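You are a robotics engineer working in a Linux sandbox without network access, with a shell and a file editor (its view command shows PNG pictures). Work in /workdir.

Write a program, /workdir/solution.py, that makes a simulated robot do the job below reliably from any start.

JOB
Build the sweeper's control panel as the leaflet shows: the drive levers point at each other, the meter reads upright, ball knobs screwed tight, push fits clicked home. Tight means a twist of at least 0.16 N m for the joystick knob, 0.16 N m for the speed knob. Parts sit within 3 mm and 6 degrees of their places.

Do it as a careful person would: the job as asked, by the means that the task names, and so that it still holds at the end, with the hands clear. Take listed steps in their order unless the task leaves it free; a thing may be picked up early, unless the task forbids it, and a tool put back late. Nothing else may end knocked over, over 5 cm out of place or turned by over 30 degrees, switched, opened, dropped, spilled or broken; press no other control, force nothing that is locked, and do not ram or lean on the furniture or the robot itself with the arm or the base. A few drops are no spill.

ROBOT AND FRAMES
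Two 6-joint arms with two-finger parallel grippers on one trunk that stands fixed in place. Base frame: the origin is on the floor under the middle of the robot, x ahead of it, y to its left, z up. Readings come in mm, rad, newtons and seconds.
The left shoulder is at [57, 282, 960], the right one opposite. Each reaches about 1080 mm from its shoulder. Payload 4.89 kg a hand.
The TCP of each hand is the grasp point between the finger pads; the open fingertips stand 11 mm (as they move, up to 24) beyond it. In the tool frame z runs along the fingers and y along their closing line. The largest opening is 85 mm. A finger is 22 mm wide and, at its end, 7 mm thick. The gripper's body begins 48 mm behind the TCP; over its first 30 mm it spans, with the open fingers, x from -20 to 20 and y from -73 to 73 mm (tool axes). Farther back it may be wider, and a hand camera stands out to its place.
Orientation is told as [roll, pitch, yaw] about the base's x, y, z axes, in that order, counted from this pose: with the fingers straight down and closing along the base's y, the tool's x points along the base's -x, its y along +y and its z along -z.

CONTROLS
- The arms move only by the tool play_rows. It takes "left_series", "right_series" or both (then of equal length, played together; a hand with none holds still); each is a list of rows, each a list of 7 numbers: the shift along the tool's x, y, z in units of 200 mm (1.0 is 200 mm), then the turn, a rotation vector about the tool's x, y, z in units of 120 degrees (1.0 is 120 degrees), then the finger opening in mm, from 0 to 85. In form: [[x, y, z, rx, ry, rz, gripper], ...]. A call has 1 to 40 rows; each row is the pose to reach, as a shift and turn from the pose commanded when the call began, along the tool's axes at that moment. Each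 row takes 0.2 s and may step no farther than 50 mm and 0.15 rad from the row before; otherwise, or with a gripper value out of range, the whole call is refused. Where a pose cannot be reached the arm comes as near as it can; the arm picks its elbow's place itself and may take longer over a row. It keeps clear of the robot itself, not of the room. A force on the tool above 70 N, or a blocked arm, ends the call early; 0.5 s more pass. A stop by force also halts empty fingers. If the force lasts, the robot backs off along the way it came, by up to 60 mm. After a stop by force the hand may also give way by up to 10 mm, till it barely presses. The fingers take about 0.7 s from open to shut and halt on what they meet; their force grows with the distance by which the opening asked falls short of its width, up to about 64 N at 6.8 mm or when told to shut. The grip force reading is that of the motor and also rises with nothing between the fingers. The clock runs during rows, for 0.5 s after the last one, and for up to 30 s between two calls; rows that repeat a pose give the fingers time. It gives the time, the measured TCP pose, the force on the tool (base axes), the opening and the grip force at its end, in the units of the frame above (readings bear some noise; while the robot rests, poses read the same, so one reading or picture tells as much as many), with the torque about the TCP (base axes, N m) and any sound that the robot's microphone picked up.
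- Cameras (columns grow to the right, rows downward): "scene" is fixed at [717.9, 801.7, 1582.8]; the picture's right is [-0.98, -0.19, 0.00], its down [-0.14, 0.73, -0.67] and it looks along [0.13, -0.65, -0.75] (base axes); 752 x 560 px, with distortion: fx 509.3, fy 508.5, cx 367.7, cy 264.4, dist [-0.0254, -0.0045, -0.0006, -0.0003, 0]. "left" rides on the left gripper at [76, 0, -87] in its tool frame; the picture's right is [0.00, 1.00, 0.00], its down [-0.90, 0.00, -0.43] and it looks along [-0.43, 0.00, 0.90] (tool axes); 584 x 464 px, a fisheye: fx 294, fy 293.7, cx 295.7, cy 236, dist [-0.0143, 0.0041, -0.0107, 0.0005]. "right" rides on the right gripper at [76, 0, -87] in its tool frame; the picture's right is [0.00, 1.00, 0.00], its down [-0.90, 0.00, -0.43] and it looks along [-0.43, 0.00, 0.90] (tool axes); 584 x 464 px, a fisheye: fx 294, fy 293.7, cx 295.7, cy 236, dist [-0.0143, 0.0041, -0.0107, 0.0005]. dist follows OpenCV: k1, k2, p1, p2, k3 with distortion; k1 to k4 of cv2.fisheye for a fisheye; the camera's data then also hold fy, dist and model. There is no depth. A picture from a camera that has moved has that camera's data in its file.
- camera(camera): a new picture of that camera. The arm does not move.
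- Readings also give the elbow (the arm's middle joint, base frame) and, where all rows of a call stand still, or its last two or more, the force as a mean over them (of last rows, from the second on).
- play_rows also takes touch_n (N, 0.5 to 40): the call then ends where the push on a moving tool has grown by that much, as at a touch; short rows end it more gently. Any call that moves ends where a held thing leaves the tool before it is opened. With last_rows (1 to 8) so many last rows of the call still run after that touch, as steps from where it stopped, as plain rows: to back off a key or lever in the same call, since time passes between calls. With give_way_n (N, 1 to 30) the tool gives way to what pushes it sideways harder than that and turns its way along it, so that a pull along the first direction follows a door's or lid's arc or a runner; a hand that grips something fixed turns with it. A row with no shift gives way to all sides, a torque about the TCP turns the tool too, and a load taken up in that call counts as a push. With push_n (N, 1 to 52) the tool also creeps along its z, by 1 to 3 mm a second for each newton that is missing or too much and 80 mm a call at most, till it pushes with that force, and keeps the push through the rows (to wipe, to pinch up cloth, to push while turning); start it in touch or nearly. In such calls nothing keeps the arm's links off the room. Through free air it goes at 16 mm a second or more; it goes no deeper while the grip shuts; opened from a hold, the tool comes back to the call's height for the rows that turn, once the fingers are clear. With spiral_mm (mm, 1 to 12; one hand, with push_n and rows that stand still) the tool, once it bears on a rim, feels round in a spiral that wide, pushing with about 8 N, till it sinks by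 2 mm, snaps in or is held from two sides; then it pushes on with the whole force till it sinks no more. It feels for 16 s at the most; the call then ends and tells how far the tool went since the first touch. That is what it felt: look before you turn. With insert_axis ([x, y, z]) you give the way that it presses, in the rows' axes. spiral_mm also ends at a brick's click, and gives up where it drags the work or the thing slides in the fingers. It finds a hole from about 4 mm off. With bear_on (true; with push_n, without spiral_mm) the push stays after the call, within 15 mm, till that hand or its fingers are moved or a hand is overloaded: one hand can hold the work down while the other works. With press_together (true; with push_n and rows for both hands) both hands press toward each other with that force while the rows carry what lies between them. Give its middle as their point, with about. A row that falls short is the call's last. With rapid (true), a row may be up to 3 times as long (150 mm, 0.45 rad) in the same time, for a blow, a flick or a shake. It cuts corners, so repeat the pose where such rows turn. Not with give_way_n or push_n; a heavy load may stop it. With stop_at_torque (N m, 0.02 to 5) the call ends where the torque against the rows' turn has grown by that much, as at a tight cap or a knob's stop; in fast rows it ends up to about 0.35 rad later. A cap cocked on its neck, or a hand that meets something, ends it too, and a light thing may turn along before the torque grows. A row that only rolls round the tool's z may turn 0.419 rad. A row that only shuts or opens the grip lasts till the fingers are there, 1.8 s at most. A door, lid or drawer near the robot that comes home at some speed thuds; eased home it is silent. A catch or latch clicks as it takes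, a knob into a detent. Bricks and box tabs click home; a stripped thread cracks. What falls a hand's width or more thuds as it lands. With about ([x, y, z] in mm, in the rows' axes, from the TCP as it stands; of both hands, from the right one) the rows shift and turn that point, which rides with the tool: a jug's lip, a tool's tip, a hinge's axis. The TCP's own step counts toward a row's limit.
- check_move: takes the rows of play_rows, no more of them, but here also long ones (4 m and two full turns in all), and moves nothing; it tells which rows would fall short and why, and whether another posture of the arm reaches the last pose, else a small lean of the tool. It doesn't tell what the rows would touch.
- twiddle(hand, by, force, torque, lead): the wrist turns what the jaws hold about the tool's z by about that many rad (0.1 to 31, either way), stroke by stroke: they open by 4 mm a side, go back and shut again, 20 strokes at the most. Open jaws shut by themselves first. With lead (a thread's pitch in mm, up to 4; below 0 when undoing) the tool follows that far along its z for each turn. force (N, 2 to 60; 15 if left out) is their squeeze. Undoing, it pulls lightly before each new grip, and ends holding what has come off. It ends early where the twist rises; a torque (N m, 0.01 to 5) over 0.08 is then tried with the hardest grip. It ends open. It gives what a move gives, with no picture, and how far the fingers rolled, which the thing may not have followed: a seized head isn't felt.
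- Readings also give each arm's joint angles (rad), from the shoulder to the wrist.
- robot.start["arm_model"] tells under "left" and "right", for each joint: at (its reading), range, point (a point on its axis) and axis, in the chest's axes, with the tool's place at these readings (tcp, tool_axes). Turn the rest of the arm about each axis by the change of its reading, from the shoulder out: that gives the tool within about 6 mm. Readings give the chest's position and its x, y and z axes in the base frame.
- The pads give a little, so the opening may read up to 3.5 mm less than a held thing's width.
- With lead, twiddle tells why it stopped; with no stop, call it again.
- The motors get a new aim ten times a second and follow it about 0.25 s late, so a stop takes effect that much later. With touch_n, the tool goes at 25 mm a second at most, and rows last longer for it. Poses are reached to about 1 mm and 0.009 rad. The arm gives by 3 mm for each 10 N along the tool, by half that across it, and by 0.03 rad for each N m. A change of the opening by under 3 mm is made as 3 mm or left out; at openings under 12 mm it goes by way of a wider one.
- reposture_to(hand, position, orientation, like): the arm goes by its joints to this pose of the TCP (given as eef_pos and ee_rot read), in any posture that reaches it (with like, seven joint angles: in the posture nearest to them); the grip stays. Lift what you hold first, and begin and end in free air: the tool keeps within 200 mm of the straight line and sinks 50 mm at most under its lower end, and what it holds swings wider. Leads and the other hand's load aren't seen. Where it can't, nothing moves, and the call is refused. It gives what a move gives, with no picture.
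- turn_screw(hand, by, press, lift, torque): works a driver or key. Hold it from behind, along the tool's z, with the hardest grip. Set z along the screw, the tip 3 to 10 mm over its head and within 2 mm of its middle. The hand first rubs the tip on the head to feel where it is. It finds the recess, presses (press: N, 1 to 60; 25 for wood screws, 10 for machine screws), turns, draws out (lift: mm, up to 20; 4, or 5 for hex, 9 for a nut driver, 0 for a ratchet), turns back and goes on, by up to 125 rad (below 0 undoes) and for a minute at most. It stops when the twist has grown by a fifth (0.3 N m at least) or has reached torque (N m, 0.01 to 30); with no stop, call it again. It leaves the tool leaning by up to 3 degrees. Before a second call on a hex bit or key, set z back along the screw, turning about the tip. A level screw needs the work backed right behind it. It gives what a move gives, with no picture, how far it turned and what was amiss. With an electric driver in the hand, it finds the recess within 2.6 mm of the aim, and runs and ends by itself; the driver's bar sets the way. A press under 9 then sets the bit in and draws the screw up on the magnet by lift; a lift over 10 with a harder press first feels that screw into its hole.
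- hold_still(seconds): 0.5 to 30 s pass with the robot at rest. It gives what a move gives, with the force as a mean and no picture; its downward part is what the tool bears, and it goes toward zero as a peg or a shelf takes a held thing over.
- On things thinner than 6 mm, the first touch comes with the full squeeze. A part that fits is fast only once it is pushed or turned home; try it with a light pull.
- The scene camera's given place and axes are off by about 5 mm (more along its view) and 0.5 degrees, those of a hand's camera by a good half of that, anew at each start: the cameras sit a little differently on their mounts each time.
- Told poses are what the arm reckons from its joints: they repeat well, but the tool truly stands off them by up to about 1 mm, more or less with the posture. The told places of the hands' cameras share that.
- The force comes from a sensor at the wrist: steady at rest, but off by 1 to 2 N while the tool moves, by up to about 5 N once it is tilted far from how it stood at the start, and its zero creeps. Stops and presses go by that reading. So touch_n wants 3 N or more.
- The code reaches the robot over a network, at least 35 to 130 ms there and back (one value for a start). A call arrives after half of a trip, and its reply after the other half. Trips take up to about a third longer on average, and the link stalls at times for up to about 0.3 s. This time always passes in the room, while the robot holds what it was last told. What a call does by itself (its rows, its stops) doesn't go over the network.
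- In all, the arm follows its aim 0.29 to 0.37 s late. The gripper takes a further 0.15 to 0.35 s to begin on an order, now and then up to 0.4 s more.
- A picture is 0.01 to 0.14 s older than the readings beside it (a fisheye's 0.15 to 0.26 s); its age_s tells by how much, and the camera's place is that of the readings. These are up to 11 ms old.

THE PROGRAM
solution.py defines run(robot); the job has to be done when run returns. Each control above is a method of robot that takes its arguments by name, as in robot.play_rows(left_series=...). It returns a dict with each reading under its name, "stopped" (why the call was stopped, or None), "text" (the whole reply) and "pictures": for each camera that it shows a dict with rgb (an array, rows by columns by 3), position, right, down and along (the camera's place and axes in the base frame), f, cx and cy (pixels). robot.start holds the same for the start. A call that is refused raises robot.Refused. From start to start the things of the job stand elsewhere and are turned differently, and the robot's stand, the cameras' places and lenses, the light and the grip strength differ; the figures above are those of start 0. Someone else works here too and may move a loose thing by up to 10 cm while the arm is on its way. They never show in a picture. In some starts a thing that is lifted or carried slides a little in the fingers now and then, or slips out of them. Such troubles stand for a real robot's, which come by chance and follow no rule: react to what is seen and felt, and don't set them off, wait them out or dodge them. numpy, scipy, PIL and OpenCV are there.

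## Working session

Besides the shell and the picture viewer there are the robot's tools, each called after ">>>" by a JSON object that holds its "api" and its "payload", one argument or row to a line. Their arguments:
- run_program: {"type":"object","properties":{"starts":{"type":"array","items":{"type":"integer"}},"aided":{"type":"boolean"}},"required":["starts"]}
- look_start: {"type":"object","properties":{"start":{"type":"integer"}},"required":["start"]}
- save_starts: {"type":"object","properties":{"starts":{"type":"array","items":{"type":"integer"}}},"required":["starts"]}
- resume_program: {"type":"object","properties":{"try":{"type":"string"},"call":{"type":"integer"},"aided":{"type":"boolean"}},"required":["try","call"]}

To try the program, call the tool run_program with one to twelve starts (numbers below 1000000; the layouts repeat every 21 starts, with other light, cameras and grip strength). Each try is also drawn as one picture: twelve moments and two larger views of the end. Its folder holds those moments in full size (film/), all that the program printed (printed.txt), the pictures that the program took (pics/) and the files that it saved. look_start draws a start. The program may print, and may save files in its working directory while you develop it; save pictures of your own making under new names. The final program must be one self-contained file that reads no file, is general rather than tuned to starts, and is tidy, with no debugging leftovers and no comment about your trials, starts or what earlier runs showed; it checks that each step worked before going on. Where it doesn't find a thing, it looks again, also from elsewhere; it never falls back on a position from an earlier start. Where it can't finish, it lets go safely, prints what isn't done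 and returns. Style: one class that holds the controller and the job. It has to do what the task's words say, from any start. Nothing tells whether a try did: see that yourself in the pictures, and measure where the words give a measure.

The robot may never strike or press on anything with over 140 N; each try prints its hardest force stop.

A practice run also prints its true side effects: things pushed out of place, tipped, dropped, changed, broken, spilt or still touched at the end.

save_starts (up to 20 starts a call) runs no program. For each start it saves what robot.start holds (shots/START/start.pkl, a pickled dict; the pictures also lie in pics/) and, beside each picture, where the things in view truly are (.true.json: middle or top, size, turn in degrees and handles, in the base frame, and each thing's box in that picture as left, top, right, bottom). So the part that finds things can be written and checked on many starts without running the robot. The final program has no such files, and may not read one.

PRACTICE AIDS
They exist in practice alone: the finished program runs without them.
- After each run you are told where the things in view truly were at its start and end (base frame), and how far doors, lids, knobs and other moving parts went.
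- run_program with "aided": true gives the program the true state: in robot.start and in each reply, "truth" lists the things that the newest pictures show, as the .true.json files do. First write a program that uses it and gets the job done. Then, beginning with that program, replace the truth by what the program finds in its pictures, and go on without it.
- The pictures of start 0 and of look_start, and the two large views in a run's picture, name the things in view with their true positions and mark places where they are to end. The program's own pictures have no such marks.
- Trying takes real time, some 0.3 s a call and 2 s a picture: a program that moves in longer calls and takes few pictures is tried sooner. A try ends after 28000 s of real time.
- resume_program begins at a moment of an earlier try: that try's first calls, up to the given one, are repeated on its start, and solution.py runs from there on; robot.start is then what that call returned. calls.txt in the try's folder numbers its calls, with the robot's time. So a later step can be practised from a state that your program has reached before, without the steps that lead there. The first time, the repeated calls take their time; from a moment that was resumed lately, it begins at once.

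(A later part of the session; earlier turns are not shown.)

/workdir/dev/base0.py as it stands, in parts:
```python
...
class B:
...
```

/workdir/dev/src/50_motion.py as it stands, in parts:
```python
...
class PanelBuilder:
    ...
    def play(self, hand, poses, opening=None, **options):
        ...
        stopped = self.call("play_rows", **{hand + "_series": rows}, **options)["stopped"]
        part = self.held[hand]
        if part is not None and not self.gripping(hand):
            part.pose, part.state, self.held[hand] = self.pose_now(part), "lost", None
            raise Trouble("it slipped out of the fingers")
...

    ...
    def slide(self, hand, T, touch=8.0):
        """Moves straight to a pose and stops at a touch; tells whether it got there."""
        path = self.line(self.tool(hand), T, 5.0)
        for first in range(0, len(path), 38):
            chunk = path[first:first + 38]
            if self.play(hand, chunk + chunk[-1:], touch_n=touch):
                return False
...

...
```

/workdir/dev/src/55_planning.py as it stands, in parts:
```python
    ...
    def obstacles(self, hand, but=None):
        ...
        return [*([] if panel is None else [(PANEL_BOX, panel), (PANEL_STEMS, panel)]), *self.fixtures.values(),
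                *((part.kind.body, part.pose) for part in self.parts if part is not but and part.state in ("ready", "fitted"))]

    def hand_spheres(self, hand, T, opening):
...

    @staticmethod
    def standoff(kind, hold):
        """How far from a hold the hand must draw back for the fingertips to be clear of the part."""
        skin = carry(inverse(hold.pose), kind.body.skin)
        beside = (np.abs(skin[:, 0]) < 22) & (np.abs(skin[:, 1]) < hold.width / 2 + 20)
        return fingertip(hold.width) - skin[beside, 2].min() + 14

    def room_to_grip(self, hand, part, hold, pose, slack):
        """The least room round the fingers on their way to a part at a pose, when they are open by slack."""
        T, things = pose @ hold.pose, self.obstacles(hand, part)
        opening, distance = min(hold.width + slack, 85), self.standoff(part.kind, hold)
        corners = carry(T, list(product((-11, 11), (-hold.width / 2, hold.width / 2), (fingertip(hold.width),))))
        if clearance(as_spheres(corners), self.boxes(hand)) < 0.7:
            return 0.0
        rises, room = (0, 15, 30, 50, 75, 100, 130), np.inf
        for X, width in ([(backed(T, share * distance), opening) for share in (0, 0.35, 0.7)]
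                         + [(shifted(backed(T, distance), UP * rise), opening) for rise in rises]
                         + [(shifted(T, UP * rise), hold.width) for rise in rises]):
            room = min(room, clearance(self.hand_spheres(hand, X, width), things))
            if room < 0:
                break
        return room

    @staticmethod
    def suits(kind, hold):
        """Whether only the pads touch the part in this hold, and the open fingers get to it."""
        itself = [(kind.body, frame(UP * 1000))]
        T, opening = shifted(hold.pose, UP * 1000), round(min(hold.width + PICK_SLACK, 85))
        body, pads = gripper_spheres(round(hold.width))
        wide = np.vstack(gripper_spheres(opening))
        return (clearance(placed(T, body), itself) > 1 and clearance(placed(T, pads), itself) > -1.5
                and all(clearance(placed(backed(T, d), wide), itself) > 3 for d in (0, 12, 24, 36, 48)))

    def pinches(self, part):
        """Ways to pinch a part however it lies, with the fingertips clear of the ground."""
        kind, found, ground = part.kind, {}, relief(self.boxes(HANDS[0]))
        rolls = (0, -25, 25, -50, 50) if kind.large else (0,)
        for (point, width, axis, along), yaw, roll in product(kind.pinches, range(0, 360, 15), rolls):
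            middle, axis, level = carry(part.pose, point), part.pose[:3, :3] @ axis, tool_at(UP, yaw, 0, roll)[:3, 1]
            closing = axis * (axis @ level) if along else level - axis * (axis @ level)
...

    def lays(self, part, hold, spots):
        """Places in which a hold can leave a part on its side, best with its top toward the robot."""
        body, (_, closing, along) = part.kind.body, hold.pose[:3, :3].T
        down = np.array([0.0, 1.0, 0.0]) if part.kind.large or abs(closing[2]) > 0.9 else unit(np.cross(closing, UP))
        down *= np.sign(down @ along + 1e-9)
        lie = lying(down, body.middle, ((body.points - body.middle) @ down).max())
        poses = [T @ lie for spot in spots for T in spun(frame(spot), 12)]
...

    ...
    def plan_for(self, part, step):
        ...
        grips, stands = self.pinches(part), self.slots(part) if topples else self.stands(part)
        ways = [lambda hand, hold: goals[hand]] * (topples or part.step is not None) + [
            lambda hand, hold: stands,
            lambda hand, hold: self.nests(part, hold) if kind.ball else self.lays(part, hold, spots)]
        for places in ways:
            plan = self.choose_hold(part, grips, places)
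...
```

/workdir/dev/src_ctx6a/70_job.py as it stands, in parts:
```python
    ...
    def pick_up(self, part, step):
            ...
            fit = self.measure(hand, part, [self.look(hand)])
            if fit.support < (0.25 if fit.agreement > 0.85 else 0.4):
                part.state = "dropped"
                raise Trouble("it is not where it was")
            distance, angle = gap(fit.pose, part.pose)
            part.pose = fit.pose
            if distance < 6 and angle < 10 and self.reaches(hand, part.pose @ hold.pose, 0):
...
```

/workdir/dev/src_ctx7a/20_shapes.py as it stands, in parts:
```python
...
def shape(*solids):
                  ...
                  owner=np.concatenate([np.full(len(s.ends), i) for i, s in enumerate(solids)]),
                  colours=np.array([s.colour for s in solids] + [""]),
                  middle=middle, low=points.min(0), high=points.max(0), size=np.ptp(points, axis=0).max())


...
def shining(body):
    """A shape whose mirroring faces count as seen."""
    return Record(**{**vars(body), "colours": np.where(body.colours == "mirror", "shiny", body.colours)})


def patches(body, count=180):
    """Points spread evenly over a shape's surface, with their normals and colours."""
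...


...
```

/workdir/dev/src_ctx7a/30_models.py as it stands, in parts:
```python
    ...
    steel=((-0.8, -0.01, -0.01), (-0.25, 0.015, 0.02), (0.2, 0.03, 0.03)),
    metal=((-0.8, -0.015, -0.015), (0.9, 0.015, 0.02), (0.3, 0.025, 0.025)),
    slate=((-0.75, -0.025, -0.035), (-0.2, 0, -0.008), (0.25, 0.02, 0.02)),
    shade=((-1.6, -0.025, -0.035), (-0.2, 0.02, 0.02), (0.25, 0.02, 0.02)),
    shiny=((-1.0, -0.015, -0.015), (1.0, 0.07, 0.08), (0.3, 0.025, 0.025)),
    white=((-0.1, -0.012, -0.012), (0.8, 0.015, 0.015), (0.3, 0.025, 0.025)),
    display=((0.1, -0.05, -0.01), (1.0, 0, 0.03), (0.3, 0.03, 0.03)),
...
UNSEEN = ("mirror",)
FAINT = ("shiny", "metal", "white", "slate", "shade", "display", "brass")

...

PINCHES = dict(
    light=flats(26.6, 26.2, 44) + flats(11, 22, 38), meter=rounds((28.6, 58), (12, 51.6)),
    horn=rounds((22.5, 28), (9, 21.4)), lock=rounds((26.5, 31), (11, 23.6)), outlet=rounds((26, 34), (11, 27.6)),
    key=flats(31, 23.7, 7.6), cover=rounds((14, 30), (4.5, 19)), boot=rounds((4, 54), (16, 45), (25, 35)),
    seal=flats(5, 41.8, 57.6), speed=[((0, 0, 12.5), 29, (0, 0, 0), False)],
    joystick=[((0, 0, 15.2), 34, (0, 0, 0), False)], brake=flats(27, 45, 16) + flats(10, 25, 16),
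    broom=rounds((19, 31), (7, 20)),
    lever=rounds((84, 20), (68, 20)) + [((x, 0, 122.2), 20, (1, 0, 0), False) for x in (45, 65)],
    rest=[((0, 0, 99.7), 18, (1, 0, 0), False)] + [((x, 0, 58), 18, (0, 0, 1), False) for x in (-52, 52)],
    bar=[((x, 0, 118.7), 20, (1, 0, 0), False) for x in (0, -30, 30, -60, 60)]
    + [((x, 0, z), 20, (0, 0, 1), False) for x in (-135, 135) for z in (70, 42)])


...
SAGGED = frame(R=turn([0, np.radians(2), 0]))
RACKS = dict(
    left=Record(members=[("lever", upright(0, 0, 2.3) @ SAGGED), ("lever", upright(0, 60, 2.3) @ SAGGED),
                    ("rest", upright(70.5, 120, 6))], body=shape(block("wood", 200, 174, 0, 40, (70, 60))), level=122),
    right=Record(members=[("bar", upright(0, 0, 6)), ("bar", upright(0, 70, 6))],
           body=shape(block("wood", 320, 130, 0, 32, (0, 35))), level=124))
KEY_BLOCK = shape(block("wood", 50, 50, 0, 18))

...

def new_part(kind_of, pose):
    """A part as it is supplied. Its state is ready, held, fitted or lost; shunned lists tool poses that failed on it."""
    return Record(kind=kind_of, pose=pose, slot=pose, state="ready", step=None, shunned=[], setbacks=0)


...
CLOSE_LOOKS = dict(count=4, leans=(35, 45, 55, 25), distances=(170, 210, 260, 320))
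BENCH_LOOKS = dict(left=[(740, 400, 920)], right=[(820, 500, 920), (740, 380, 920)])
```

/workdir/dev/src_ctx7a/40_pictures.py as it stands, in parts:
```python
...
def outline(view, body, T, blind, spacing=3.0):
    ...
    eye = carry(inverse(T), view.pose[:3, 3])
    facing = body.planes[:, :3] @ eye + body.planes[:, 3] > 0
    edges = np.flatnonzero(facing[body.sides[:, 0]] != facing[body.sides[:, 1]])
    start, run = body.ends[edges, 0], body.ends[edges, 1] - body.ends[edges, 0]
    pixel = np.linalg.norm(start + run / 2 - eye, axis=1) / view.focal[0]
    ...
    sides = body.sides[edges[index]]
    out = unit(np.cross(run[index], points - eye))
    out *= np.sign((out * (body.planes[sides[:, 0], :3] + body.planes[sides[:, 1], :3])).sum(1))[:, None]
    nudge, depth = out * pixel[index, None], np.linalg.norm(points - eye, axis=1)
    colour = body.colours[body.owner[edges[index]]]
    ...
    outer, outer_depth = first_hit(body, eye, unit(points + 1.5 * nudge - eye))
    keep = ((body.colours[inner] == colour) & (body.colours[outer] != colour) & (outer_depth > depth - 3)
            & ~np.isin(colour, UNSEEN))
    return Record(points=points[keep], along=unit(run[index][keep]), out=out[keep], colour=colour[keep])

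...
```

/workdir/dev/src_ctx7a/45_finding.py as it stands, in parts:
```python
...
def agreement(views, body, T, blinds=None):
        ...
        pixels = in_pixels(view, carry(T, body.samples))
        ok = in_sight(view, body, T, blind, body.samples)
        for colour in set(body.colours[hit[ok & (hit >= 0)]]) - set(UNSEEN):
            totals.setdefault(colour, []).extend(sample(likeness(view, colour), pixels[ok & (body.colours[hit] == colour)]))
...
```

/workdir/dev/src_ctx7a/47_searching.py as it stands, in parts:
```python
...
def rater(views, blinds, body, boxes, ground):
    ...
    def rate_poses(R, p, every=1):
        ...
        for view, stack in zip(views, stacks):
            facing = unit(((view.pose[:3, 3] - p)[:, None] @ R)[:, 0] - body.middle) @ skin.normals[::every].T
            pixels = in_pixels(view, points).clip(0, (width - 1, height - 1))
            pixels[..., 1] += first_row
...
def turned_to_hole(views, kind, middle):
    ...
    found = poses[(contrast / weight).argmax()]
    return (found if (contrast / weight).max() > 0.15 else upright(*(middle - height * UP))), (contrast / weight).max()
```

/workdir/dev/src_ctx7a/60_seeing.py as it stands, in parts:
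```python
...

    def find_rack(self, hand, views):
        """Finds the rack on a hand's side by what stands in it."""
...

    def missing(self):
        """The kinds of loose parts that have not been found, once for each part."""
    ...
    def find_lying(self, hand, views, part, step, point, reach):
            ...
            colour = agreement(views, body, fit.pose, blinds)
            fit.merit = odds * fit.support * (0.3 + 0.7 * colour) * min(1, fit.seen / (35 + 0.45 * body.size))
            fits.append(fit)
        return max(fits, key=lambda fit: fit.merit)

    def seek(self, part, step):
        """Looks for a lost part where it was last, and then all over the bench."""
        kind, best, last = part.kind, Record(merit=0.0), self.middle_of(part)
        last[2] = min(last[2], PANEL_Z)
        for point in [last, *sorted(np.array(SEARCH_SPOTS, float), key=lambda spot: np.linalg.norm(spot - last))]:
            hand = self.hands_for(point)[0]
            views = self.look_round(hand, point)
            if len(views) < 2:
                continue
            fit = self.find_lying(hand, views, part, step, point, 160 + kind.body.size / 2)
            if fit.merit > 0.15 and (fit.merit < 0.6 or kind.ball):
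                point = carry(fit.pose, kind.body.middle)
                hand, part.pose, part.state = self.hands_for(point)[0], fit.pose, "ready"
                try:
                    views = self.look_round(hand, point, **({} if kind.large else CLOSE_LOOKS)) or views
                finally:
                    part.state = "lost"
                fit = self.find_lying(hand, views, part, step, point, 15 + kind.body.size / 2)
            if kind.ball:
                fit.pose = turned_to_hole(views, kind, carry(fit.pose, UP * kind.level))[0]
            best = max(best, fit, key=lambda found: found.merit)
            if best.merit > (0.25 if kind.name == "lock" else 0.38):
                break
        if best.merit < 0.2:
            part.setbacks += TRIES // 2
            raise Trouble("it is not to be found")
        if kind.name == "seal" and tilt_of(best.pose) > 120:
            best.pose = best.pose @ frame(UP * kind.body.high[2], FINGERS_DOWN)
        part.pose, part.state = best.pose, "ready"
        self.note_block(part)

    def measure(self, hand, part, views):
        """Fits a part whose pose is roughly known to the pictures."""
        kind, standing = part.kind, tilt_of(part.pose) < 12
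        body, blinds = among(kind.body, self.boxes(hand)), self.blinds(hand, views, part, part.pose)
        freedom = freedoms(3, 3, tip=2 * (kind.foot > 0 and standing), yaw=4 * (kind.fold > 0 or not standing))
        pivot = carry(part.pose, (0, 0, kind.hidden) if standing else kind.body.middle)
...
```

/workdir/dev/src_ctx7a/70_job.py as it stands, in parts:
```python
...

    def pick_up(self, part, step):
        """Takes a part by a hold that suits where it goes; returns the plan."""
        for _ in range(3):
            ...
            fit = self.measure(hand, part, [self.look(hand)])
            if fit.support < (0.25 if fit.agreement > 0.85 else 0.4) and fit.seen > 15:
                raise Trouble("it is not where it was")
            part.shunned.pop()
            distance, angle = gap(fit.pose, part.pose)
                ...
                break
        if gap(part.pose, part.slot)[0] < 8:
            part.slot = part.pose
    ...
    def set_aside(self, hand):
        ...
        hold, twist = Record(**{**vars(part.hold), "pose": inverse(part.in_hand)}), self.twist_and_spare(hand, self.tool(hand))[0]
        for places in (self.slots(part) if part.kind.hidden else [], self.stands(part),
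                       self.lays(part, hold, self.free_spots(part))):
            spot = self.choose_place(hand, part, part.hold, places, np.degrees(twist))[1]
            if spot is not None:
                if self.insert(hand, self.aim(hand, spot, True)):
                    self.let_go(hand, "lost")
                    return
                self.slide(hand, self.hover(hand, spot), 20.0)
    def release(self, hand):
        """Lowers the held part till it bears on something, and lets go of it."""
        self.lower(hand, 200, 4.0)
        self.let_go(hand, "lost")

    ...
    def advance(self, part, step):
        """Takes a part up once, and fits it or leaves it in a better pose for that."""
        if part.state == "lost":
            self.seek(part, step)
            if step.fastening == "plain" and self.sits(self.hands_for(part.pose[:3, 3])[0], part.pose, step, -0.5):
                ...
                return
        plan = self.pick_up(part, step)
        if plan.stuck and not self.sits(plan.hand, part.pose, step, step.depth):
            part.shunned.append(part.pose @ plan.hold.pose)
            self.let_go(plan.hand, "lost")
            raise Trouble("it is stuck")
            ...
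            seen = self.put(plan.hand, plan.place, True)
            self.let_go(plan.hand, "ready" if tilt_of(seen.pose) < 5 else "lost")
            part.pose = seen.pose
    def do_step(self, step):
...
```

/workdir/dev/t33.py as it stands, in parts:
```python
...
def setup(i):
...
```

View /tmp/m.png

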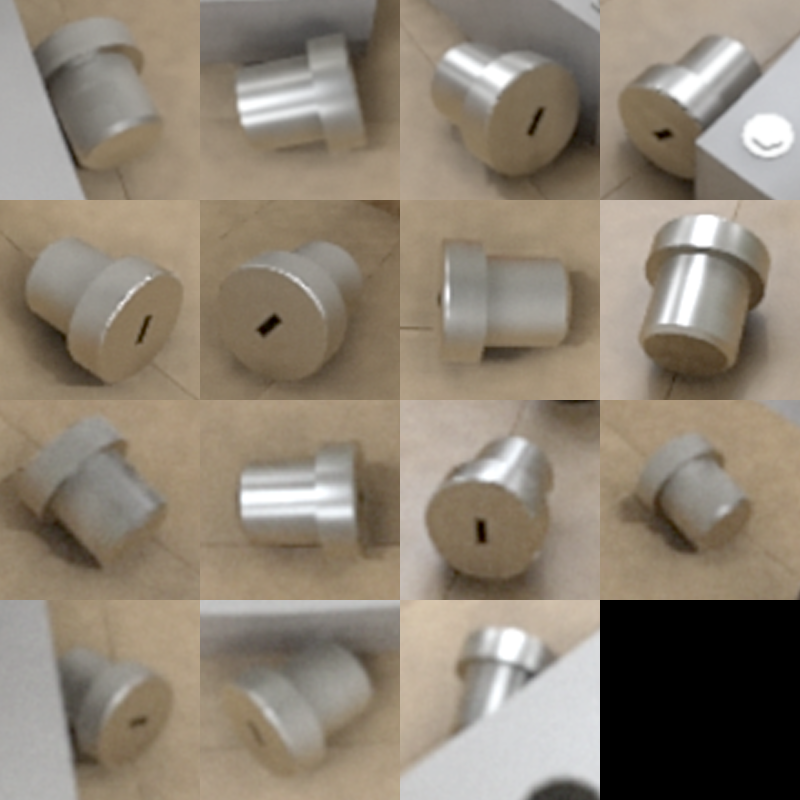

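```bash
cd /workdir/dev; export OMP_NUM_THREADS=1 OPENBLAS_NUM_THREADS=1; cat > t43.py <<'E'
from cs import *
F=[f for f in FITS('021_start24') if f[0]=='lying' and f[1]=='lock']
T=F[1][3]; body=SHAPES['lock']; P=patches(body,1500); rows=[]
for n in list(range(41,45))+list(range(56,60)):
    v=VV('021_start24',n); eye=carry(inverse(T),v.pose[:3,3]); e=unit(eye-P.points); c=(e*P.normals).sum(1)
    hit,d=first_hit(body,eye,-e); ok=(c>0.15)&(d>np.linalg.norm(eye-P.points,axis=1)-.5)&(P.colours!='slot')
    nz=P.normals@T[2,:3]; rz=2*c*nz-e@T[2,:3]; px=in_pixels(v,carry(T,P.points))
    rows.append(np.column_stack([nz,rz,sample(v.tint,px),sample(likeness(v,'metal'),px)])[ok])
R=np.vstack(rows)
print('rows nz, cols rz: metal likeness')
for a in np.arange(-.4,1,.2):
    print(f'{a:.1f}',[ (f'{R[m,5].mean():.2f}' if m.sum()>8 else ' -- ') for b in np.arange(-1,1,.25) for m in [(R[:,0]>=a)&(R[:,0]<a+.2)&(R[:,1]>=b)&(R[:,1]<b+.25)]])
for b in np.arange(-1,1,.25):
    m=(R[:,1]>=b)&(R[:,1]<b+.25); print(b,np.percentile(R[m,2:5],[10,50,90],axis=0).T.round(3).tolist())
print(sample(v.tint,in_pixels(v,T[:3,3]+[40,0,-12]))[None])
E
python t43.py
```

```text
rows nz, cols rz: metal likeness
-0.4 [' -- ', ' -- ', ' -- ', ' -- ', ' -- ', ' -- ', ' -- ', ' -- ']
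-0.2 ['0.12', '0.05', ' -- ', ' -- ', ' -- ', ' -- ', ' -- ', ' -- ']
0.0 ['0.06', '0.08', '0.09', '0.53', ' -- ', ' -- ', ' -- ', ' -- ']
0.2 [' -- ', ' -- ', '0.08', ' -- ', ' -- ', ' -- ', ' -- ', ' -- ']
0.4 [' -- ', ' -- ', '0.17', '0.20', '0.39', ' -- ', ' -- ', ' -- ']
0.6 [' -- ', ' -- ', '0.27', ' -- ', '0.75', '0.75', '0.97', ' -- ']
0.8 [' -- ', ' -- ', ' -- ', '0.64', '0.67', '0.93', '0.93', '0.94']
-1.0 [[-1.544, -0.961, -0.643], [0.042, 0.088, 0.11], [0.058, 0.106, 0.123]]
-0.75 [[-1.023, -0.728, -0.579], [0.069, 0.082, 0.089], [0.087, 0.102, 0.108]]
-0.5 [[-0.943, -0.764, -0.496], [0.038, 0.071, 0.084], [0.051, 0.087, 0.099]]
-0.25 [[-0.875, -0.69, -0.475], [0.02, 0.042, 0.067], [0.033, 0.061, 0.083]]
0.0 [[-0.612, -0.446, -0.242], [0.01, 0.02, 0.04], [0.019, 0.033, 0.053]]
0.25 [[-0.564, -0.378, -0.252], [0.009, 0.013, 0.025], [0.022, 0.026, 0.044]]
0.5 [[-0.492, -0.276, 0.193], [-0.001, 0.008, 0.013], [0.0, 0.021, 0.033]]
0.75 [[-0.573, -0.318, 0.689], [-0.002, 0.004, 0.01], [-0.004, 0.019, 0.03]]
[[-0.16  0.05  0.06]]
```

```bash
cd /workdir/runs; for d in 01[3-7]_* 020_* 021_*; do [ -f $d/log.txt ] && awk -v d=$d '/^== /{s=$2" "$3} /not where|lost it|RELOC|reloc|moved/{print d, s; exit}' $d/log.txt; done | tr '\n' ';'; echo; grep -l "" 01[3-7]_*/log.txt | wc -l;  grep -h '##' 01[3-7]_*/log.txt | grep -o '[a-z]*:[^ ]*\(seek\|MOVE\|reloc\|refind\)[^ ]*' | cut -c1-40 | tr '\n' ' '; grep -h -B1 -A3 'not where' 017_*/log.txt 021_start23/log.txt | cut -c1-150 | head -40
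```

```text
013_start37 key switch;013_start38 light switch;013_start43 key switch;013_start44 horn button;016_start42 ignition key;016_start49 left seal;016_start63 back grab;017_start52 left seal;017_start56 left seal;021_start21 right drive;021_start22 hand rest;021_start23 joystick boot;021_start24 meter 52;
30
 measure v44 d=[-1.3 -0 0 0 0 0.3] n142 s 0.01 a 0.08 
 TROUBLE it is not where it was
 measure v48 d=[-0.1 0.6 0 0 0 0.1] n144 s 0.84 a 0.98 
 inhand v49 d=[-0.7 -1 1.5 -0.2 0.2 0.4] n154 s 0.97 w 7.3 tilt 0[0.97, 0.82, 0.39, 0.96]
 [255 525s] play touch=5 [0.3 0.1 7.3 0.1 -0.2 0.2] F [-0.9 -0.5 0.9] w 7.3 g 47.7 row 4 (left): touch
--
 push (52, 8.0) 21
## light:!p35 meter:!p26 horn:spspspspspsp<it does not go in>!p28 lock:!p14 outlet:p34T!p42 key:!p0 cover:!p0 boot: seal:<it is not where it was>sp se
--
 measure v41 d=[0 0 0 0 0 0] n140 s 0.00 a 0.11 
 TROUBLE it is not where it was
 measure v45 d=[-0.5 0.4 0 0 0 0.1] n143 s 0.92 a 0.97 
 inhand v46 d=[-0 -0.7 -0.5 0.2 -0.4 -0.1] n154 s 0.87 w 7.7 tilt 0[0.87, 0.85, 0.44, 0.87]
 [206 402s] play touch=5 [0.4 -0.4 3.5 -0 0 -0 ] F [0.1 0.3 1.4] w 7.7 g 51.8 row 5 (left): touch
--
 after v78 d=[0.5 -1 -1.2 0.1 -0.2 -0.3] n253 s 0.83 
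## light:!p36 meter:!p33 horn:!p38 lock:!p16 outlet:!p36 key:!p0 cover:!p28 boot: seal:<it is not where it was> seal: speed: joystick: brake:!p20 broo
--
 measure v163 d=[0 0 0 0 0 0] n129 s 0.00 a 0.05 
 TROUBLE advance Trouble('it is not where it was')
 seek 560
 lying v[164, 165, 166] at [898.6 668.1 790 ] reach 187: [1033.4 508.2 805.8 0.7 37.1] mid [1044.2 511.7 820.8] merit 0.02 s 0.35 n7 cpu 12
 lying v[167, 168, 169] at [940 520 775] reach 187: [928.6 338.2 810.6 -93.2 154.4] mid [936.2 335.4 793.6] merit 0.35 s 0.47 n60 cpu 11
--
 measure v184 d=[0 0 0 0 0 0] n127 s 0.00 a 0.05 
 TROUBLE advance Trouble('it is not where it was')
 seek 606
 lying v[185, 186, 187] at [898.5 669.1 790 ] reach 187: [1053.7 477.7 818 -22.7 73.6] mid [1068.7 487.7 823.3] merit 0.02 s 0.30 n12 cpu 11
 lying v[188, 189, 190] at [940 520 775] reach 187: [938.3 321.7 790.8 4 66.1] mid [936.2 338.7 798.5] merit 0.31 s 0.49 n60 cpu 11
--
 measure v205 d=[0 0 0 0 0 0] n126 s 0.00 a 0.05 
 TROUBLE advance Trouble('it is not where it was')
 seek 652
 lying v[206, 207, 208] at [898.4 667.6 790 ] reach 187: [1075.8 474.7 827.6 -10 179.9] mid [1075.8 474.7 808.8] merit 0.03 s 0.26 n16 cpu 11
 lying v[209, 210, 211] at [940 520 775] reach 187: [938.9 322 789.7 70.7 63.3] mid [936.1 338.6 798.2] merit 0.33 s 0.47 n57 cpu 11
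--
 measure v226 d=[-0.3 0 -0.4 0.1 0.2 -0.1] n107 s 0.05 a 0.10 
 TROUBLE advance Trouble('it is not where it was')
 TROUBLE do_step Trouble(Trouble('it is not where it was'))
== left seal 698 2108
```

```bash
cd /workdir/runs; grep -B8 -A3 -m1 'not where' 016_start63/log.txt | cut -c1-150; grep -B3 -A3 -m1 'not where' 016_start42/log.txt | cut -c1-150;  grep -B6 -A3 -m1 'not where' 021_start22/log.txt | cut -c1-170
```

```text
 inhand v60 d=[-0.4 0 -0.2 -0 -0 -0 ] n10 s 0.37 w 8.1 tilt 1 [0.37 0.91]
 [254 548s] play touch=6 [675.7 -513.5 797.2] F [0.8 -0.1 1.3] w 8.1 g 56.7 row 7 (right): touch
== back grab bar 256 552
 measure v61 d=[-1 0.5 0 0.3 0 -0.1] n287 s 0.94 a 0.95 
 [263 570s] play touch=20 [1040.7 -191 920.2] F [0.6 -0.8 -0.7] w 10.3 g 0.1 row 9 (right): the held thing left the tool
 TROUBLE it slipped out of the fingers
== back grab bar 265 574
 measure v65 d=[-1.5 4.9 0.1 3.6 -0.3 -0.2] n307 s 0.39 a 0.99 
 TROUBLE it is not where it was
== ignition key 276 597
 measure v69 d=[-0.8 -2.4 0 0.4 -0.1 -2.1] n32 s 0.50 a 0.99 
 inhand v70 d=[-0.6 -0.2 -0.1 -0 0 0.3] n10 s 0.56 w 8.1 tilt 0 [0.56 0.84]
 [284 633s] play touch=6 [1039.8 -190.6 882.2] F [0.6 0.1 -1.5] w 21.2 g 42.8 row 10 (right): touch
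== ignition key 286 638
 measure v72 d=[-0.5 -2.1 0 0.2 -0.1 -0.5] n44 s 0.37 a 0.98 
 TROUBLE it is not where it was
== joystick knob 291 649
 measure v76 d=[0 1.1 0 0 0 0 ] n65 s 0.83 a 0.92 
 inhand v77 d=[0.1 -0.9 1 -0 0 0 ] n55 s 0.89 w 34.8 tilt 0 [0.89 0.94]
 inhand v92 d=[-0 -1.7 3.1 0.1 -0.1 -0.2] n108 s 0.38 w 18.9 tilt 59 views 1
 [467 1323s] play touch=3.5 [1.2 -0.2 5.1 -0.4 -0.6 -0.3] F [0.5 -1.1 -2.6] w 18.9 g 43.3 row 3 (right): touch
 [468 1324s] play touch=3.5 [1.4 -0.6 5 -0.4 -0.8 -0.3] F [0.1 -1.3 -2 ] w 18.9 g 43.0 row 3 (right): touch
 [470 1328s] play touch=12 [681.7 417.9 830.5] F [0.7 -0.5 -2 ] w 27.9 g 0.1 row 6 (right): the held thing left the tool
 plan left part [680 480 750 120 0] tool [680 480 858.4] z [0 0 -10] w18 pt(0, 0, 99.7) -> GOAL [740.7 -169.7 762 91.3 0 ] depth 28 cost 5 cpu 0.2
 measure v93 d=[0.5 -0.2 0 -0.2 0.4 -2.7] n200 s 0.08 a 0.27 
 TROUBLE advance Trouble('it is not where it was')
 seek 476
 lying v[94, 95, 96] at [680 480 790] reach 222: [624.4 485.9 759.6 -96.1 90 ] mid [678.7 480.1 759.6] merit 0.82 s 0.73 n354 cpu 12
 found [624.4 485.9 759.6 -96.1 90 ]
```

```bash
cd /workdir/dev; cp -r src src_ctx8a; cat ed.py; cat > /tmp/e1.py <<'E'
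import sys; sys.path.insert(0,'/workdir/dev')
from ed import sub
# ---- mirror model
sub('20_shapes.py','np.where(body.colours == "mirror", "shiny", body.colours)','np.where(body.colours == "mirror", "metal", body.colours)')
sub('20_shapes.py','''def patches(body''','''def lit(normals, sight, up):
    """Whether mirroring faces show the room above to an eye in this direction, and not the bench."""
    return 2 * (sight @ normals.T) * (up @ normals.T) - (sight * up).sum(-1, keepdims=True) > 0.05


def patches(body''')
sub('20_shapes.py','''                  colours=np.array([s.colour for s in solids] + [""]),
''','''                  colours=np.array([s.colour for s in solids] + [""]), faces=np.diff(starts),
''')
sub('30_models.py','''    shiny=((-1.0, -0.015, -0.015), (1.0, 0.07, 0.08), (0.3, 0.025, 0.025)),
''','')
sub('30_models.py','metal=((-0.8, -0.015, -0.015), (0.9, 0.015, 0.02), (0.3, 0.025, 0.025))','metal=((-0.8, -0.015, -0.015), (0.9, 0.02, 0.028), (0.3, 0.022, 0.022))')
sub('30_models.py','FAINT = ("shiny", "metal"','FAINT = ("metal"')
sub('40_pictures.py','''    facing = body.planes[:, :3] @ eye + body.planes[:, 3] > 0
    edges = np.flatnonzero(facing[body.sides[:, 0]] != facing[body.sides[:, 1]])
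''','''    normals, (one, other) = body.planes[:, :3], body.sides.T
    facing = normals @ eye + body.planes[:, 3] > 0
    showing = facing & (lit(normals, unit(eye - body.middle), T[2, :3]) | (body.colours[:-1] != "metal").repeat(body.faces))
    rim = facing[one] != facing[other]
    edges = np.flatnonzero((showing[one] != showing[other]) & (rim | ((normals[one] * normals[other]).sum(1) < 0.5)))
''')
sub('40_pictures.py','''    out = unit(np.cross(run[index], points - eye))
    out *= np.sign((out * (body.planes[sides[:, 0], :3] + body.planes[sides[:, 1], :3])).sum(1))[:, None]
''','''    front, back = normals[np.where(showing[sides[:, :1]], sides, sides[:, ::-1]).T]
    out = unit(np.cross(run[index], points - eye))
    out *= np.sign((out * (back - front * (front * back).sum(1, keepdims=True))).sum(1))[:, None]
''')
sub('40_pictures.py','''    keep = ((body.colours[inner] == colour) & (body.colours[outer] != colour) & (outer_depth > depth - 3)
            & ~np.isin(colour, UNSEEN))
''','''    keep = (body.colours[inner] == colour) & ~np.isin(colour, UNSEEN) & np.where(
        rim[edges[index]], (body.colours[outer] != colour) & (outer_depth > depth - 3), inner_depth > depth - 3)
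''')
sub('45_finding.py','''        ok = in_sight(view, body, T, blind, body.samples)
''','''        touched = eye + rays * np.minimum(depth, 1e4)[:, None]
        normals = body.planes[np.abs(touched @ body.planes[:, :3].T + body.planes[:, 3]).argmin(1), :3]
        ok = in_sight(view, body, T, blind, body.samples) & (
            lit(normals, unit(eye - body.middle), T[2, :3]) | (body.colours[hit] != "metal"))
''')
sub('47_searching.py','''            facing = unit(((view.pose[:3, 3] - p)[:, None] @ R)[:, 0] - body.middle) @ skin.normals[::every].T
''','''            sight = unit(((view.pose[:3, 3] - p)[:, None] @ R)[:, 0] - body.middle)
            facing = sight @ skin.normals[::every].T
            if "metal" in colours:
                facing *= np.where(skin.colours[::every] == "metal", 1.5 * lit(skin.normals[::every], sight, R[:, 2]), 1)
''')
# ---- pinches
sub('30_models.py','''PINCHES = dict(
    light=flats(26.6, 26.2, 44) + flats(11, 22, 38), meter=rounds((28.6, 58), (12, 51.6)),
    horn=rounds((22.5, 28), (9, 21.4)), lock=rounds((26.5, 31), (11, 23.6)), outlet=rounds((26, 34), (11, 27.6)),
    key=flats(31, 23.7, 7.6), cover=rounds((14, 30), (4.5, 19)), boot=rounds((4, 54), (16, 45), (25, 35)),
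    seal=flats(5, 41.8, 57.6), speed=[((0, 0, 12.5), 29, (0, 0, 0), False)],
    joystick=[((0, 0, 15.2), 34, (0, 0, 0), False)], brake=flats(27, 45, 16) + flats(10, 25, 16),
    broom=rounds((19, 31), (7, 20)),
    lever=rounds((84, 20), (68, 20)) + [((x, 0, 122.2), 20, (1, 0, 0), False) for x in (45, 65)],
    rest=[((0, 0, 99.7), 18, (1, 0, 0), False)] + [((x, 0, 58), 18, (0, 0, 1), False) for x in (-52, 52)],
    bar=[((x, 0, 118.7), 20, (1, 0, 0), False) for x in (0, -30, 30, -60, 60)]
    + [((x, 0, z), 20, (0, 0, 1), False) for x in (-135, 135) for z in (70, 42)])
''','''def endwise(height):
    """The same for a part's two ends."""
    return [((0, 0, height / 2), height, (0, 0, 1), True)]


def globe(x, z, width):
    return [((x, 0, z), width, (0, 0, 0), False)]


PINCHES = dict(
    light=flats(26.6, 26.2, 44) + flats(11, 22, 38) + endwise(35.3),
    meter=rounds((28.6, 58), (12, 51.6)) + endwise(33.2),
    horn=rounds((22.5, 28), (9, 21.4)) + endwise(31.2),
    lock=rounds((26.5, 31), (11, 23.6)) + endwise(31),
    outlet=rounds((26, 34), (11, 27.6)) + endwise(30),
    key=flats(31, 23.7, 7.6) + endwise(41.5),
    cover=rounds((14, 30), (4.5, 19)) + endwise(19),
    boot=rounds((4, 54), (16, 45), (25, 35)) + endwise(37.6),
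    seal=flats(5, 41.8, 57.6) + endwise(10.5),
    speed=globe(0, 12.5, 29),
    joystick=globe(0, 15.2, 34),
    brake=flats(27, 45, 16) + flats(10, 25, 16) + endwise(34.2),
    broom=rounds((19, 31), (7, 20)) + endwise(23.5),
    lever=rounds((84, 20), (68, 20), (51, 20)) + flats(25, 16, 16) + globe(115, 150.5, 30)
    + [((x, 0, 122.2), 20, (1, 0, 0), False) for x in (45, 65, 85)],
    rest=[((0, 0, 99.7), 18, (1, 0, 0), False)] + [((x, 0, z), 18, (0, 0, 1), False) for x in (-52, 52) for z in (58, 38, 16)],
    bar=[((x, 0, 118.7), 20, (1, 0, 0), False) for x in (0, -30, 30, -60, 60, -90, 90)]
    + [((x, 0, z), 20, (0, 0, 1), False) for x in (-135, 135) for z in (70, 42)])
''')
sub('55_planning.py','''    def lays(self, part, hold, spots):
        """Places in which a hold can leave a part on its side, best with its top toward the robot."""
        body, (_, closing, along) = part.kind.body, hold.pose[:3, :3].T
        down = np.array([0.0, 1.0, 0.0]) if part.kind.large or abs(closing[2]) > 0.9 else unit(np.cross(closing, UP))
        down *= np.sign(down @ along + 1e-9)
        lie = lying(''','''    def lays(self, part, spots, hold=None):
        """Places on the bench in which a hold leaves a part on its side; without one, it keeps the tilt that it has."""
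        body, down = part.kind.body, -self.pose_now(part)[2, :3]
        if hold is not None:
            _, closing, along = hold.pose[:3, :3].T
            down = np.array([0.0, 1.0, 0.0]) if part.kind.large or abs(closing[2]) > 0.9 else unit(np.cross(closing, UP))
            down *= np.sign(down @ along + 1e-9)
        lie = lying(''')
sub('55_planning.py','''        ways = [lambda hand, hold: goals[hand]] * (topples or part.step is not None) + [
            lambda hand, hold: stands,
            lambda hand, hold: self.nests(part, hold) if kind.ball else self.lays(part, hold, spots)]
''','''        elsewhere = self.lays(part, spots)
        ways = [lambda hand, hold: goals[hand]] * (topples or part.step is not None) + [
            lambda hand, hold: stands,
            lambda hand, hold: self.nests(part, hold) if kind.ball else self.lays(part, spots, hold),
            lambda hand, hold: elsewhere]
''')
sub('55_planning.py','''if part is not but and part.state in ("ready", "fitted"))]''','''
                  if part is not but and part.state not in ("held", "lost"))]''')
sub('55_planning.py','for part in self.parts \n','for part in self.parts\n')
sub('70_job.py','''        for places in (self.slots(part) if part.kind.hidden else [], self.stands(part),
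                       self.lays(part, hold, self.free_spots(part))):
''','''        spots = self.free_spots(part)
        for places in (self.slots(part) if part.kind.hidden else [], self.stands(part), self.lays(part, spots, hold),
                       self.lays(part, spots)):
''')
# ---- states
sub('30_models.py','''    """A part as it is supplied. Its state is ready, held, fitted or lost; shunned lists tool poses that failed on it."""
''','''    """A part as it is supplied; shunned lists tool poses that failed on it.

    Its state is ready, held, fitted, unsure (about there, but to be looked at again) or lost.
    """
''')
sub('70_job.py','''                    self.let_go(hand, "lost")
                    return''','''                    self.let_go(hand, "unsure")
                    return''')
sub('70_job.py','''        self.lower(hand, 200, 4.0)
        self.let_go(hand, "lost")''','''        part = self.held[hand]
        self.lower(hand, carry(self.pose_now(part), part.kind.body.points)[:, 2].min() - BENCH_Z + 4, 4.0)
        self.let_go(hand, "unsure")''')
sub('70_job.py','''        if part.state == "lost":
            self.seek(part, step)''','''        if part.state != "ready":
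            self.seek(part, step)''')
sub('70_job.py','self.let_go(plan.hand, "lost")','self.let_go(plan.hand, "unsure")')
sub('70_job.py','''"ready" if tilt_of(seen.pose) < 5 else "lost")''','''"ready" if tilt_of(seen.pose) < 5 and not part.kind.large else "unsure")''')
sub('70_job.py','''                part.state, part.setbacks = "lost", part.setbacks + 1
''','''                part.setbacks += 1
                if part.state == "ready":
                    part.state = "unsure"
''')
sub('70_job.py','''                part.state = "lost"
                self.do_step(part.step)''','''                part.state = "unsure"
                self.do_step(part.step)''')
sub('50_motion.py','''        path = self.line(self.tool(hand), T, 5.0)
        for first in range(0, len(path), 38):
            chunk = path[first:first + 38]
            if self.play''','''        for _ in range(0, len(self.line(self.tool(hand), T, 5.0)), 38):
            chunk = self.line(self.tool(hand), T, 5.0)[:38]
            if self.play''')
E
cd src && python /tmp/e1.py; grep -n 'state' 70_job.py 60_seeing.py | grep -v self.state
```

```text
def sub(f,a,b):
    f='/workdir/dev/'+f; s=open(f).read(); assert s.count(a)==1,(f,a,s.count(a)); open(f,'w').write(s.replace(a,b))
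70_job.py:47:        part.state, part.in_hand = "held", inverse(self.tool(hand)) @ part.pose
70_job.py:52:    def let_go(self, hand, state):
70_job.py:54:        part.pose, part.state, self.held[hand] = self.pose_now(part), state, None
70_job.py:226:        part.state = "fitted"
70_job.py:230:        if part.state == "lost":
70_job.py:233:                part.state = "fitted"
70_job.py:250:        free = [part for part in self.parts if part.kind is step.kind and part.state != "fitted"]
70_job.py:262:                part.state, part.setbacks = "lost", part.setbacks + 1
70_job.py:264:                    part.state, part.pose = "fitted", self.panel[HANDS[0]] @ step.place
70_job.py:265:            if part.state == "fitted":
70_job.py:277:                part.state = "lost"
70_job.py:293:        undone = [step.name for step in LEAFLET if not any(part.step is step and part.state == "fitted" for part in self.parts)]
60_seeing.py:61:                    if other is not part and other.state != "lost")]
60_seeing.py:74:        return self.tool(part.hand) @ part.in_hand if part.state == "held" else part.pose
60_seeing.py:146:            self.parts[-1].state = "lost"
60_seeing.py:183:                hand, part.pose, part.state = self.hands_for(point)[0], fit.pose, "ready"
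60_seeing.py:187:                    part.state = "lost"
60_seeing.py:199:        part.pose, part.state = best.pose, "ready"
60_seeing.py:261:                                                      if part.state != "lost"]Traceback (most recent call last):
  File "/tmp/e1.py", line 4, in <module>
    sub('20_shapes.py','np.where(body.colours == "mirror", "shiny", body.colours)','np.where(body.colours == "mirror", "metal", body.colours)')
    ~~~^^^^^^^^^^^^^^^^^^^^^^^^^^^^^^^^^^^^^^^^^^^^^^^^^^^^^^^^^^^^^^^^^^^^^^^^^^^^^^^^^^^^^^^^^^^^^^^^^^^^^^^^^^^^^^^^^^^^^^^^^^^^^^^^^^^^^^^^
  File "/workdir/dev/ed.py", line 2, in sub
    f='/workdir/dev/'+f; s=open(f).read(); assert s.count(a)==1,(f,a,s.count(a)); open(f,'w').write(s.replace(a,b))
                           ~~~~^^^
FileNotFoundError: [Errno 2] No such file or directory: '/workdir/dev/20_shapes.py'
```

```bash
cd /workdir/dev; cat > ed.py <<'E'
def sub(f,a,b):
    f='/workdir/dev/'+('src/' if f[0].isdigit() else '')+f; s=open(f).read(); assert s.count(a)==1,(f,a,s.count(a)); open(f,'w').write(s.replace(a,b))
E
python - <<'E'
s=open('/tmp/e1.py').read()
i=s.index('''sub('70_job.py',\'\'\'"ready" if tilt_of''');j=s.index('\n',i)
open('/tmp/e1.py','w').write(s[:i]+s[j+1:])
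E
python /tmp/e1.py; cat > /tmp/e2.py <<'E'
import sys; sys.path.insert(0,'/workdir/dev')
from ed import sub
s=open('/workdir/dev/src/60_seeing.py').read()
a=s[s.index('    def find_rack('):s.index('    def missing(')]
sub('60_seeing.py',a,'''    @staticmethod
    def spot_rack(hand, views, members):
        """The pose of the rack on a hand's side, or None, by what stands in it: pairs of a kind and a pose in the rack."""
        low, high = np.sort([(600, SIDE[hand] * -60), (1350, SIDE[hand] * 800)], axis=0)
        first, yaws = members[0][0], np.radians(np.arange(-135, -44, 3))
        whole = sunk(group([(kind.body, T) for kind, T in members]), 42)
        alike = group([(kind.body, T) for kind, T in members if kind is first])
        fits = [fit_pose(views, whole, rough, freedoms(6, 6, yaw=3), (12, 6, 3, 2), spacing=6.0)
                for rough in candidates(views, alike, BENCH_Z, first.level + first.foot, yaws, low, high, 4)]
        best = max(fits, key=lambda fit: fit.support * fit.seen, default=None)
        return None if best is None or best.support < 0.45 else best.pose

    def find_rack(self, hand, views):
        """Enters the rack on a hand's side and what stands in it; tells whether the pictures show it."""
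        pose = self.spot_rack(hand, views, RACKS[hand].members)
        if pose is not None:
            self.fixtures[hand] = RACKS[hand].body, pose
            self.parts += [new_part(kind, pose @ T, hand) for kind, T in RACKS[hand].members]
        return pose is not None

    def follow_rack(self, hand):
        """Looks whether a rack has been moved, and if so enters that for all that stands in it."""
        body, before = self.fixtures[hand]
        own = [part for part in self.parts if part.rack == hand]
        inside = [part for part in own if in_slot(part)]
        views = self.look_round(hand, np.mean([self.middle_of(part) for part in inside], axis=0), **RACK_ROUND)
        others = [(part.kind.body, part.pose) for part in self.parts if part.state != "lost" and not (part.rack == hand and in_slot(part))]
        views = [Record(**{**vars(view), "blind": hidden_by(view, others)}) for view in views]
        now = self.spot_rack(hand, views, [(part.kind, inverse(before) @ part.pose) for part in inside]) if views else None
        if now is None or max(gap(before, now)) < 4:
            return False
        self.fixtures[hand], move = (body, now), now @ inverse(before)
        for part in own:
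            part.slot = move @ part.slot
        for part in inside:
            part.pose, part.state = move @ part.pose, "ready"
        return True

''')
s=open('/workdir/dev/src/60_seeing.py').read()
a=s[s.index('    def seek('):s.index('    def measure(')]
sub('60_seeing.py',a,'''    def seek(self, part, step):
        """Looks for a part where it was last, and then all over the bench."""
        kind, best, last = part.kind, Record(merit=0.0), self.middle_of(part)
        if part.rack and in_slot(part) and self.follow_rack(part.rack):
            return
        last[2] = min(last[2], PANEL_Z)
        for point in [last, *sorted(np.array(SEARCH_SPOTS, float), key=lambda spot: np.linalg.norm(spot - last))]:
            hand = self.hands_for(point)[0]
            views = self.look_round(hand, point)
            if len(views) < 2:
                continue
            fit = self.find_lying(hand, views, part, step, point, 160 + kind.body.size / 2)
            if fit.merit > 0.15 and (fit.merit < 0.6 or kind.ball):
                point = carry(fit.pose, kind.body.middle)
                hand, part.pose, part.state = self.hands_for(point)[0], fit.pose, "unsure"
                views = self.look_round(hand, point, **({} if kind.large else CLOSE_LOOKS)) or views
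                fit = self.find_lying(hand, views, part, step, point, 15 + kind.body.size / 2)
            if kind.ball:
                fit.pose = turned_to_hole(views, kind, carry(fit.pose, UP * kind.level))
            best = max(best, fit, key=lambda found: found.merit)
            if best.merit > 0.38:
                break
        if best.merit < 0.2:
            part.state, part.setbacks = "lost", part.setbacks + TRIES // 2
            raise Trouble("it is not to be found")
        if kind.name == "seal" and tilt_of(best.pose) > 120:
            best.pose = best.pose @ frame(UP * kind.body.high[2], FINGERS_DOWN)
        part.pose, part.state = best.pose, "ready"
        self.note_block(part)

''')
sub('60_seeing.py','''            fit.merit = odds * fit.support * (0.3 + 0.7 * colour) * min(1, fit.seen / (35 + 0.45 * body.size))
''','''            fit.merit = odds * fit.support * (0.3 + 0.7 * colour) * min(1, fit.seen / (35 + 0.45 * body.size))
            if clearance(as_spheres(carry(fit.pose, body.skin)), self.obstacles(hand, part)) > 9:
                fit.merit /= 3
''')
sub('47_searching.py','''    return (found if (contrast / weight).max() > 0.15 else upright(*(middle - height * UP))), (contrast / weight).max()''','''    return found if (contrast / weight).max() > 0.15 else upright(*(middle - height * UP))''')
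sub('60_seeing.py','''        body, blinds = among(kind.body, self.boxes(hand)), self.blinds(hand, views, part, part.pose)
        freedom = freedoms(3, 3, tip''','''        body = among(kind.body if standing else shining(kind.body), self.boxes(hand))
        blinds = self.blinds(hand, views, part, part.pose)
        freedom = freedoms(3, 3, tip''')
sub('30_models.py','''def new_part(kind_of, pose):''','''def new_part(kind_of, pose, rack=None):''')
sub('30_models.py','''slot=pose, state="ready", step=None, shunned=[], setbacks=0)
''','''slot=pose, rack=rack, state="ready", step=None, shunned=[], setbacks=0)


def in_slot(part):
    """Whether a part stands as it was supplied."""
    return part.state != "lost" and max(gap(part.pose, part.slot)) < 8
''')
s=open('/workdir/dev/src/30_models.py').read()
a=s[s.index('RACKS = dict('):s.index('KEY_BLOCK =')]
sub('30_models.py',a,'''RACKS = dict(
    left=Record(members=[*((KINDS["lever"], upright(0, y, 2.3) @ SAGGED) for y in (0, 60)),
                         (KINDS["rest"], upright(70.5, 120, 6))], body=shape(block("wood", 200, 174, 0, 40, (70, 60)))),
    right=Record(members=[(KINDS["bar"], upright(0, y, 6)) for y in (0, 70)],
                 body=shape(block("wood", 320, 130, 0, 32, (0, 35)))))
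''')
sub('30_models.py','BENCH_LOOKS =','RACK_ROUND = dict(leans=(20, 30, 40), distances=(330, 390, 450))\nBENCH_LOOKS =')
sub('55_planning.py','''skin[beside, 2].min() + 14''','''skin[beside, 2].min() + (45 if kind.name == "lever" else 14)''')
# pick_up: trust a fresh search
sub('70_job.py','''    def pick_up(self, part, step):
        """Takes a part by a hold that suits where it goes; returns the plan."""''','''    def pick_up(self, part, step, just_found):
        """Takes a part by a hold that suits where it goes; returns the plan."""''')
sub('70_job.py','''            if fit.support < (0.25 if fit.agreement > 0.85 else 0.4) and fit.seen > 15:
                raise Trouble("it is not where it was")
''','''            if fit.support < (0.25 if fit.agreement > 0.85 else 0.4):
                if fit.seen > 15 and (fit.agreement < 0.25 or not just_found):
                    raise Trouble("it is not where it was")
                fit.pose = part.pose
''')
sub('70_job.py','''        if part.state != "ready":
            self.seek(part, step)''','''        unsure = part.state != "ready"
        if unsure:
            self.seek(part, step)''')
sub('70_job.py','self.pick_up(part, step)','self.pick_up(part, step, unsure)')
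sub('70_job.py','if gap(part.pose, part.slot)[0] < 8:','if in_slot(part):')
E
python /tmp/e2.py; sed -i 's/f.pose,x=turned_to_hole(vs,part.kind,carry(f.pose,UP\*part.kind.level)); x=f. h{x:.2f}./f.pose=turned_to_hole(vs,part.kind,carry(f.pose,UP*part.kind.level))/; s/for n,T in R.members if n==c.name/for n,T in R.members if n.name==c.name/' t33.py
cat > t44.py <<'E'
# re-run recorded 'lying' searches: t44.py run:index ...
from dv import *
import multiprocessing as mp
def do(a):
    run,i=a; f0=[f for f in FITS(run) if f[0]=='lying'][i]; _,name,ns,T,(point,reach,sn,slot)=f0
    b=rebuild(run,ns[0]); vs=[VV(run,n) for n in ns]; st=[s for s in LEAFLET if s.name==sn][0]
    part=min([p for p in b.parts if p.kind.name==name and p.state!='fitted'],key=lambda p:np.linalg.norm(p.pose[:2,3]-point[:2])); part.slot=slot; part.state='lost'
    t=time.time(); h=vs[0].hand; f=b.find_lying(h,vs,part,st,point,reach); body=among(shining(part.kind.body),b.boxes(h))
    bl=b.blinds(h,vs,part,f.pose); order=np.argsort([-len(outline(v,body,f.pose,q).points) for v,q in zip(vs,bl)])[:NV]
    return f'{run[-2:]}:{i} {name} was {carry(T,body.middle).round()} t{tilt_of(T):.0f} now {carry(f.pose,body.middle).round()} t{tilt_of(f.pose):.0f} z{f.pose[:2,2].round(2)} m{f.merit:.2f} s{f.support:.2f} n{f.seen} {time.time()-t:.0f}s',[label(draw(vs[j],body,f.pose,150,bl[j]),f'{run[-2:]}:{i}') for j in order]
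NV=2
if __name__=='__main__':
    cv2.setNumThreads(1); A=[]
    for a in sys.argv[1:]:
        r,ii=a.split(':'); A+=[(r.replace('_','_start'),int(i)) for i in ii.split(',')]
    with mp.Pool(2) as P: R=P.map(do,A,1)
    print('\n'.join(r[0] for r in R)); sheet([im for r in R for im in r[1]],8)
E
export OMP_NUM_THREADS=1 OPENBLAS_NUM_THREADS=1; python - <<'E'
from dv import *
for r in ('021_start21','021_start24','021_start23'): print(r,[i for i,f in enumerate([f for f in FITS(r) if f[0]=='lying']) if f[1]=='lock'][:14])
E
```

```text
021_start21 [0, 1, 2, 3, 4, 5, 6, 7, 8, 9, 10, 11, 12, 13]
021_start24 [3, 4, 5, 6, 7, 8, 9, 10, 11, 12]
021_start23 []
```

```bash
cd /workdir/dev; export OMP_NUM_THREADS=1 OPENBLAS_NUM_THREADS=1; python t44.py 021_21:0,1,2,3,4,5,6,7 021_24:3,4,5,7,11,12; cp /tmp/m.png /tmp/m1.png; python t33.py 21 39
```

```text
21:0 lock was [ 712. -268.  780.] t150 now [ 712. -267.  764.] t78 z[ 0.12 -0.97] m0.58 s0.79 n86 11s
21:1 lock was [ 712. -270.  769.] t128 now [ 711. -267.  765.] t79 z[ 0.15 -0.97] m0.56 s0.70 n167 13s
21:2 lock was [ 708. -269.  766.] t180 now [ 712. -266.  764.] t80 z[ 0.17 -0.97] m0.61 s0.72 n96 13s
21:3 lock was [ 712. -268.  766.] t180 now [ 712. -267.  765.] t79 z[ 0.16 -0.97] m0.55 s0.68 n198 11s
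21:4 lock was [591. 134. 766.] t180 now [600. 130. 774.] t128 z[-0.66 -0.44] m0.22 s0.24 n111 11s
21:5 lock was [1115. -107.  801.] t94 now [1112. -118.  798.] t0 z[0. 0.] m0.34 s0.40 n35 13s
21:6 lock was [1114.  -77.  808.] t117 now [1089.  -77.  799.] t76 z[-0.94 -0.25] m0.15 s0.37 n51 14s
21:7 lock was [1102.   85.  765.] t90 now [1106.   82.  766.] t180 z[-0.  0.] m0.31 s0.28 n94 12s
24:3 lock was [ 711. -430.  768.] t123 now [ 711. -436.  765.] t90 z[-0.02  1.  ] m0.57 s0.64 n94 13s
24:4 lock was [ 713. -434.  764.] t79 now [ 713. -433.  764.] t81 z[-0.02  0.99] m0.57 s0.73 n175 14s
24:5 lock was [ 713. -434.  764.] t87 now [ 712. -433.  763.] t79 z[-0.01  0.98] m0.54 s0.68 n99 12s
24:7 lock was [ 714. -435.  765.] t90 now [ 711. -436.  765.] t90 z[-0.07  1.  ] m0.71 s0.61 n98 13s
24:11 lock was [ 711. -435.  766.] t0 now [ 713. -433.  764.] t82 z[-0.02  0.99] m0.57 s0.71 n102 15s
24:12 lock was [ 713. -433.  764.] t79 now [ 713. -433.  764.] t81 z[-0.02  0.99] m0.53 s0.69 n188 15s
21 lock e1 z764 t77 m0.56 13s | 39 lock e4 z765 t111 m0.58 15s
```

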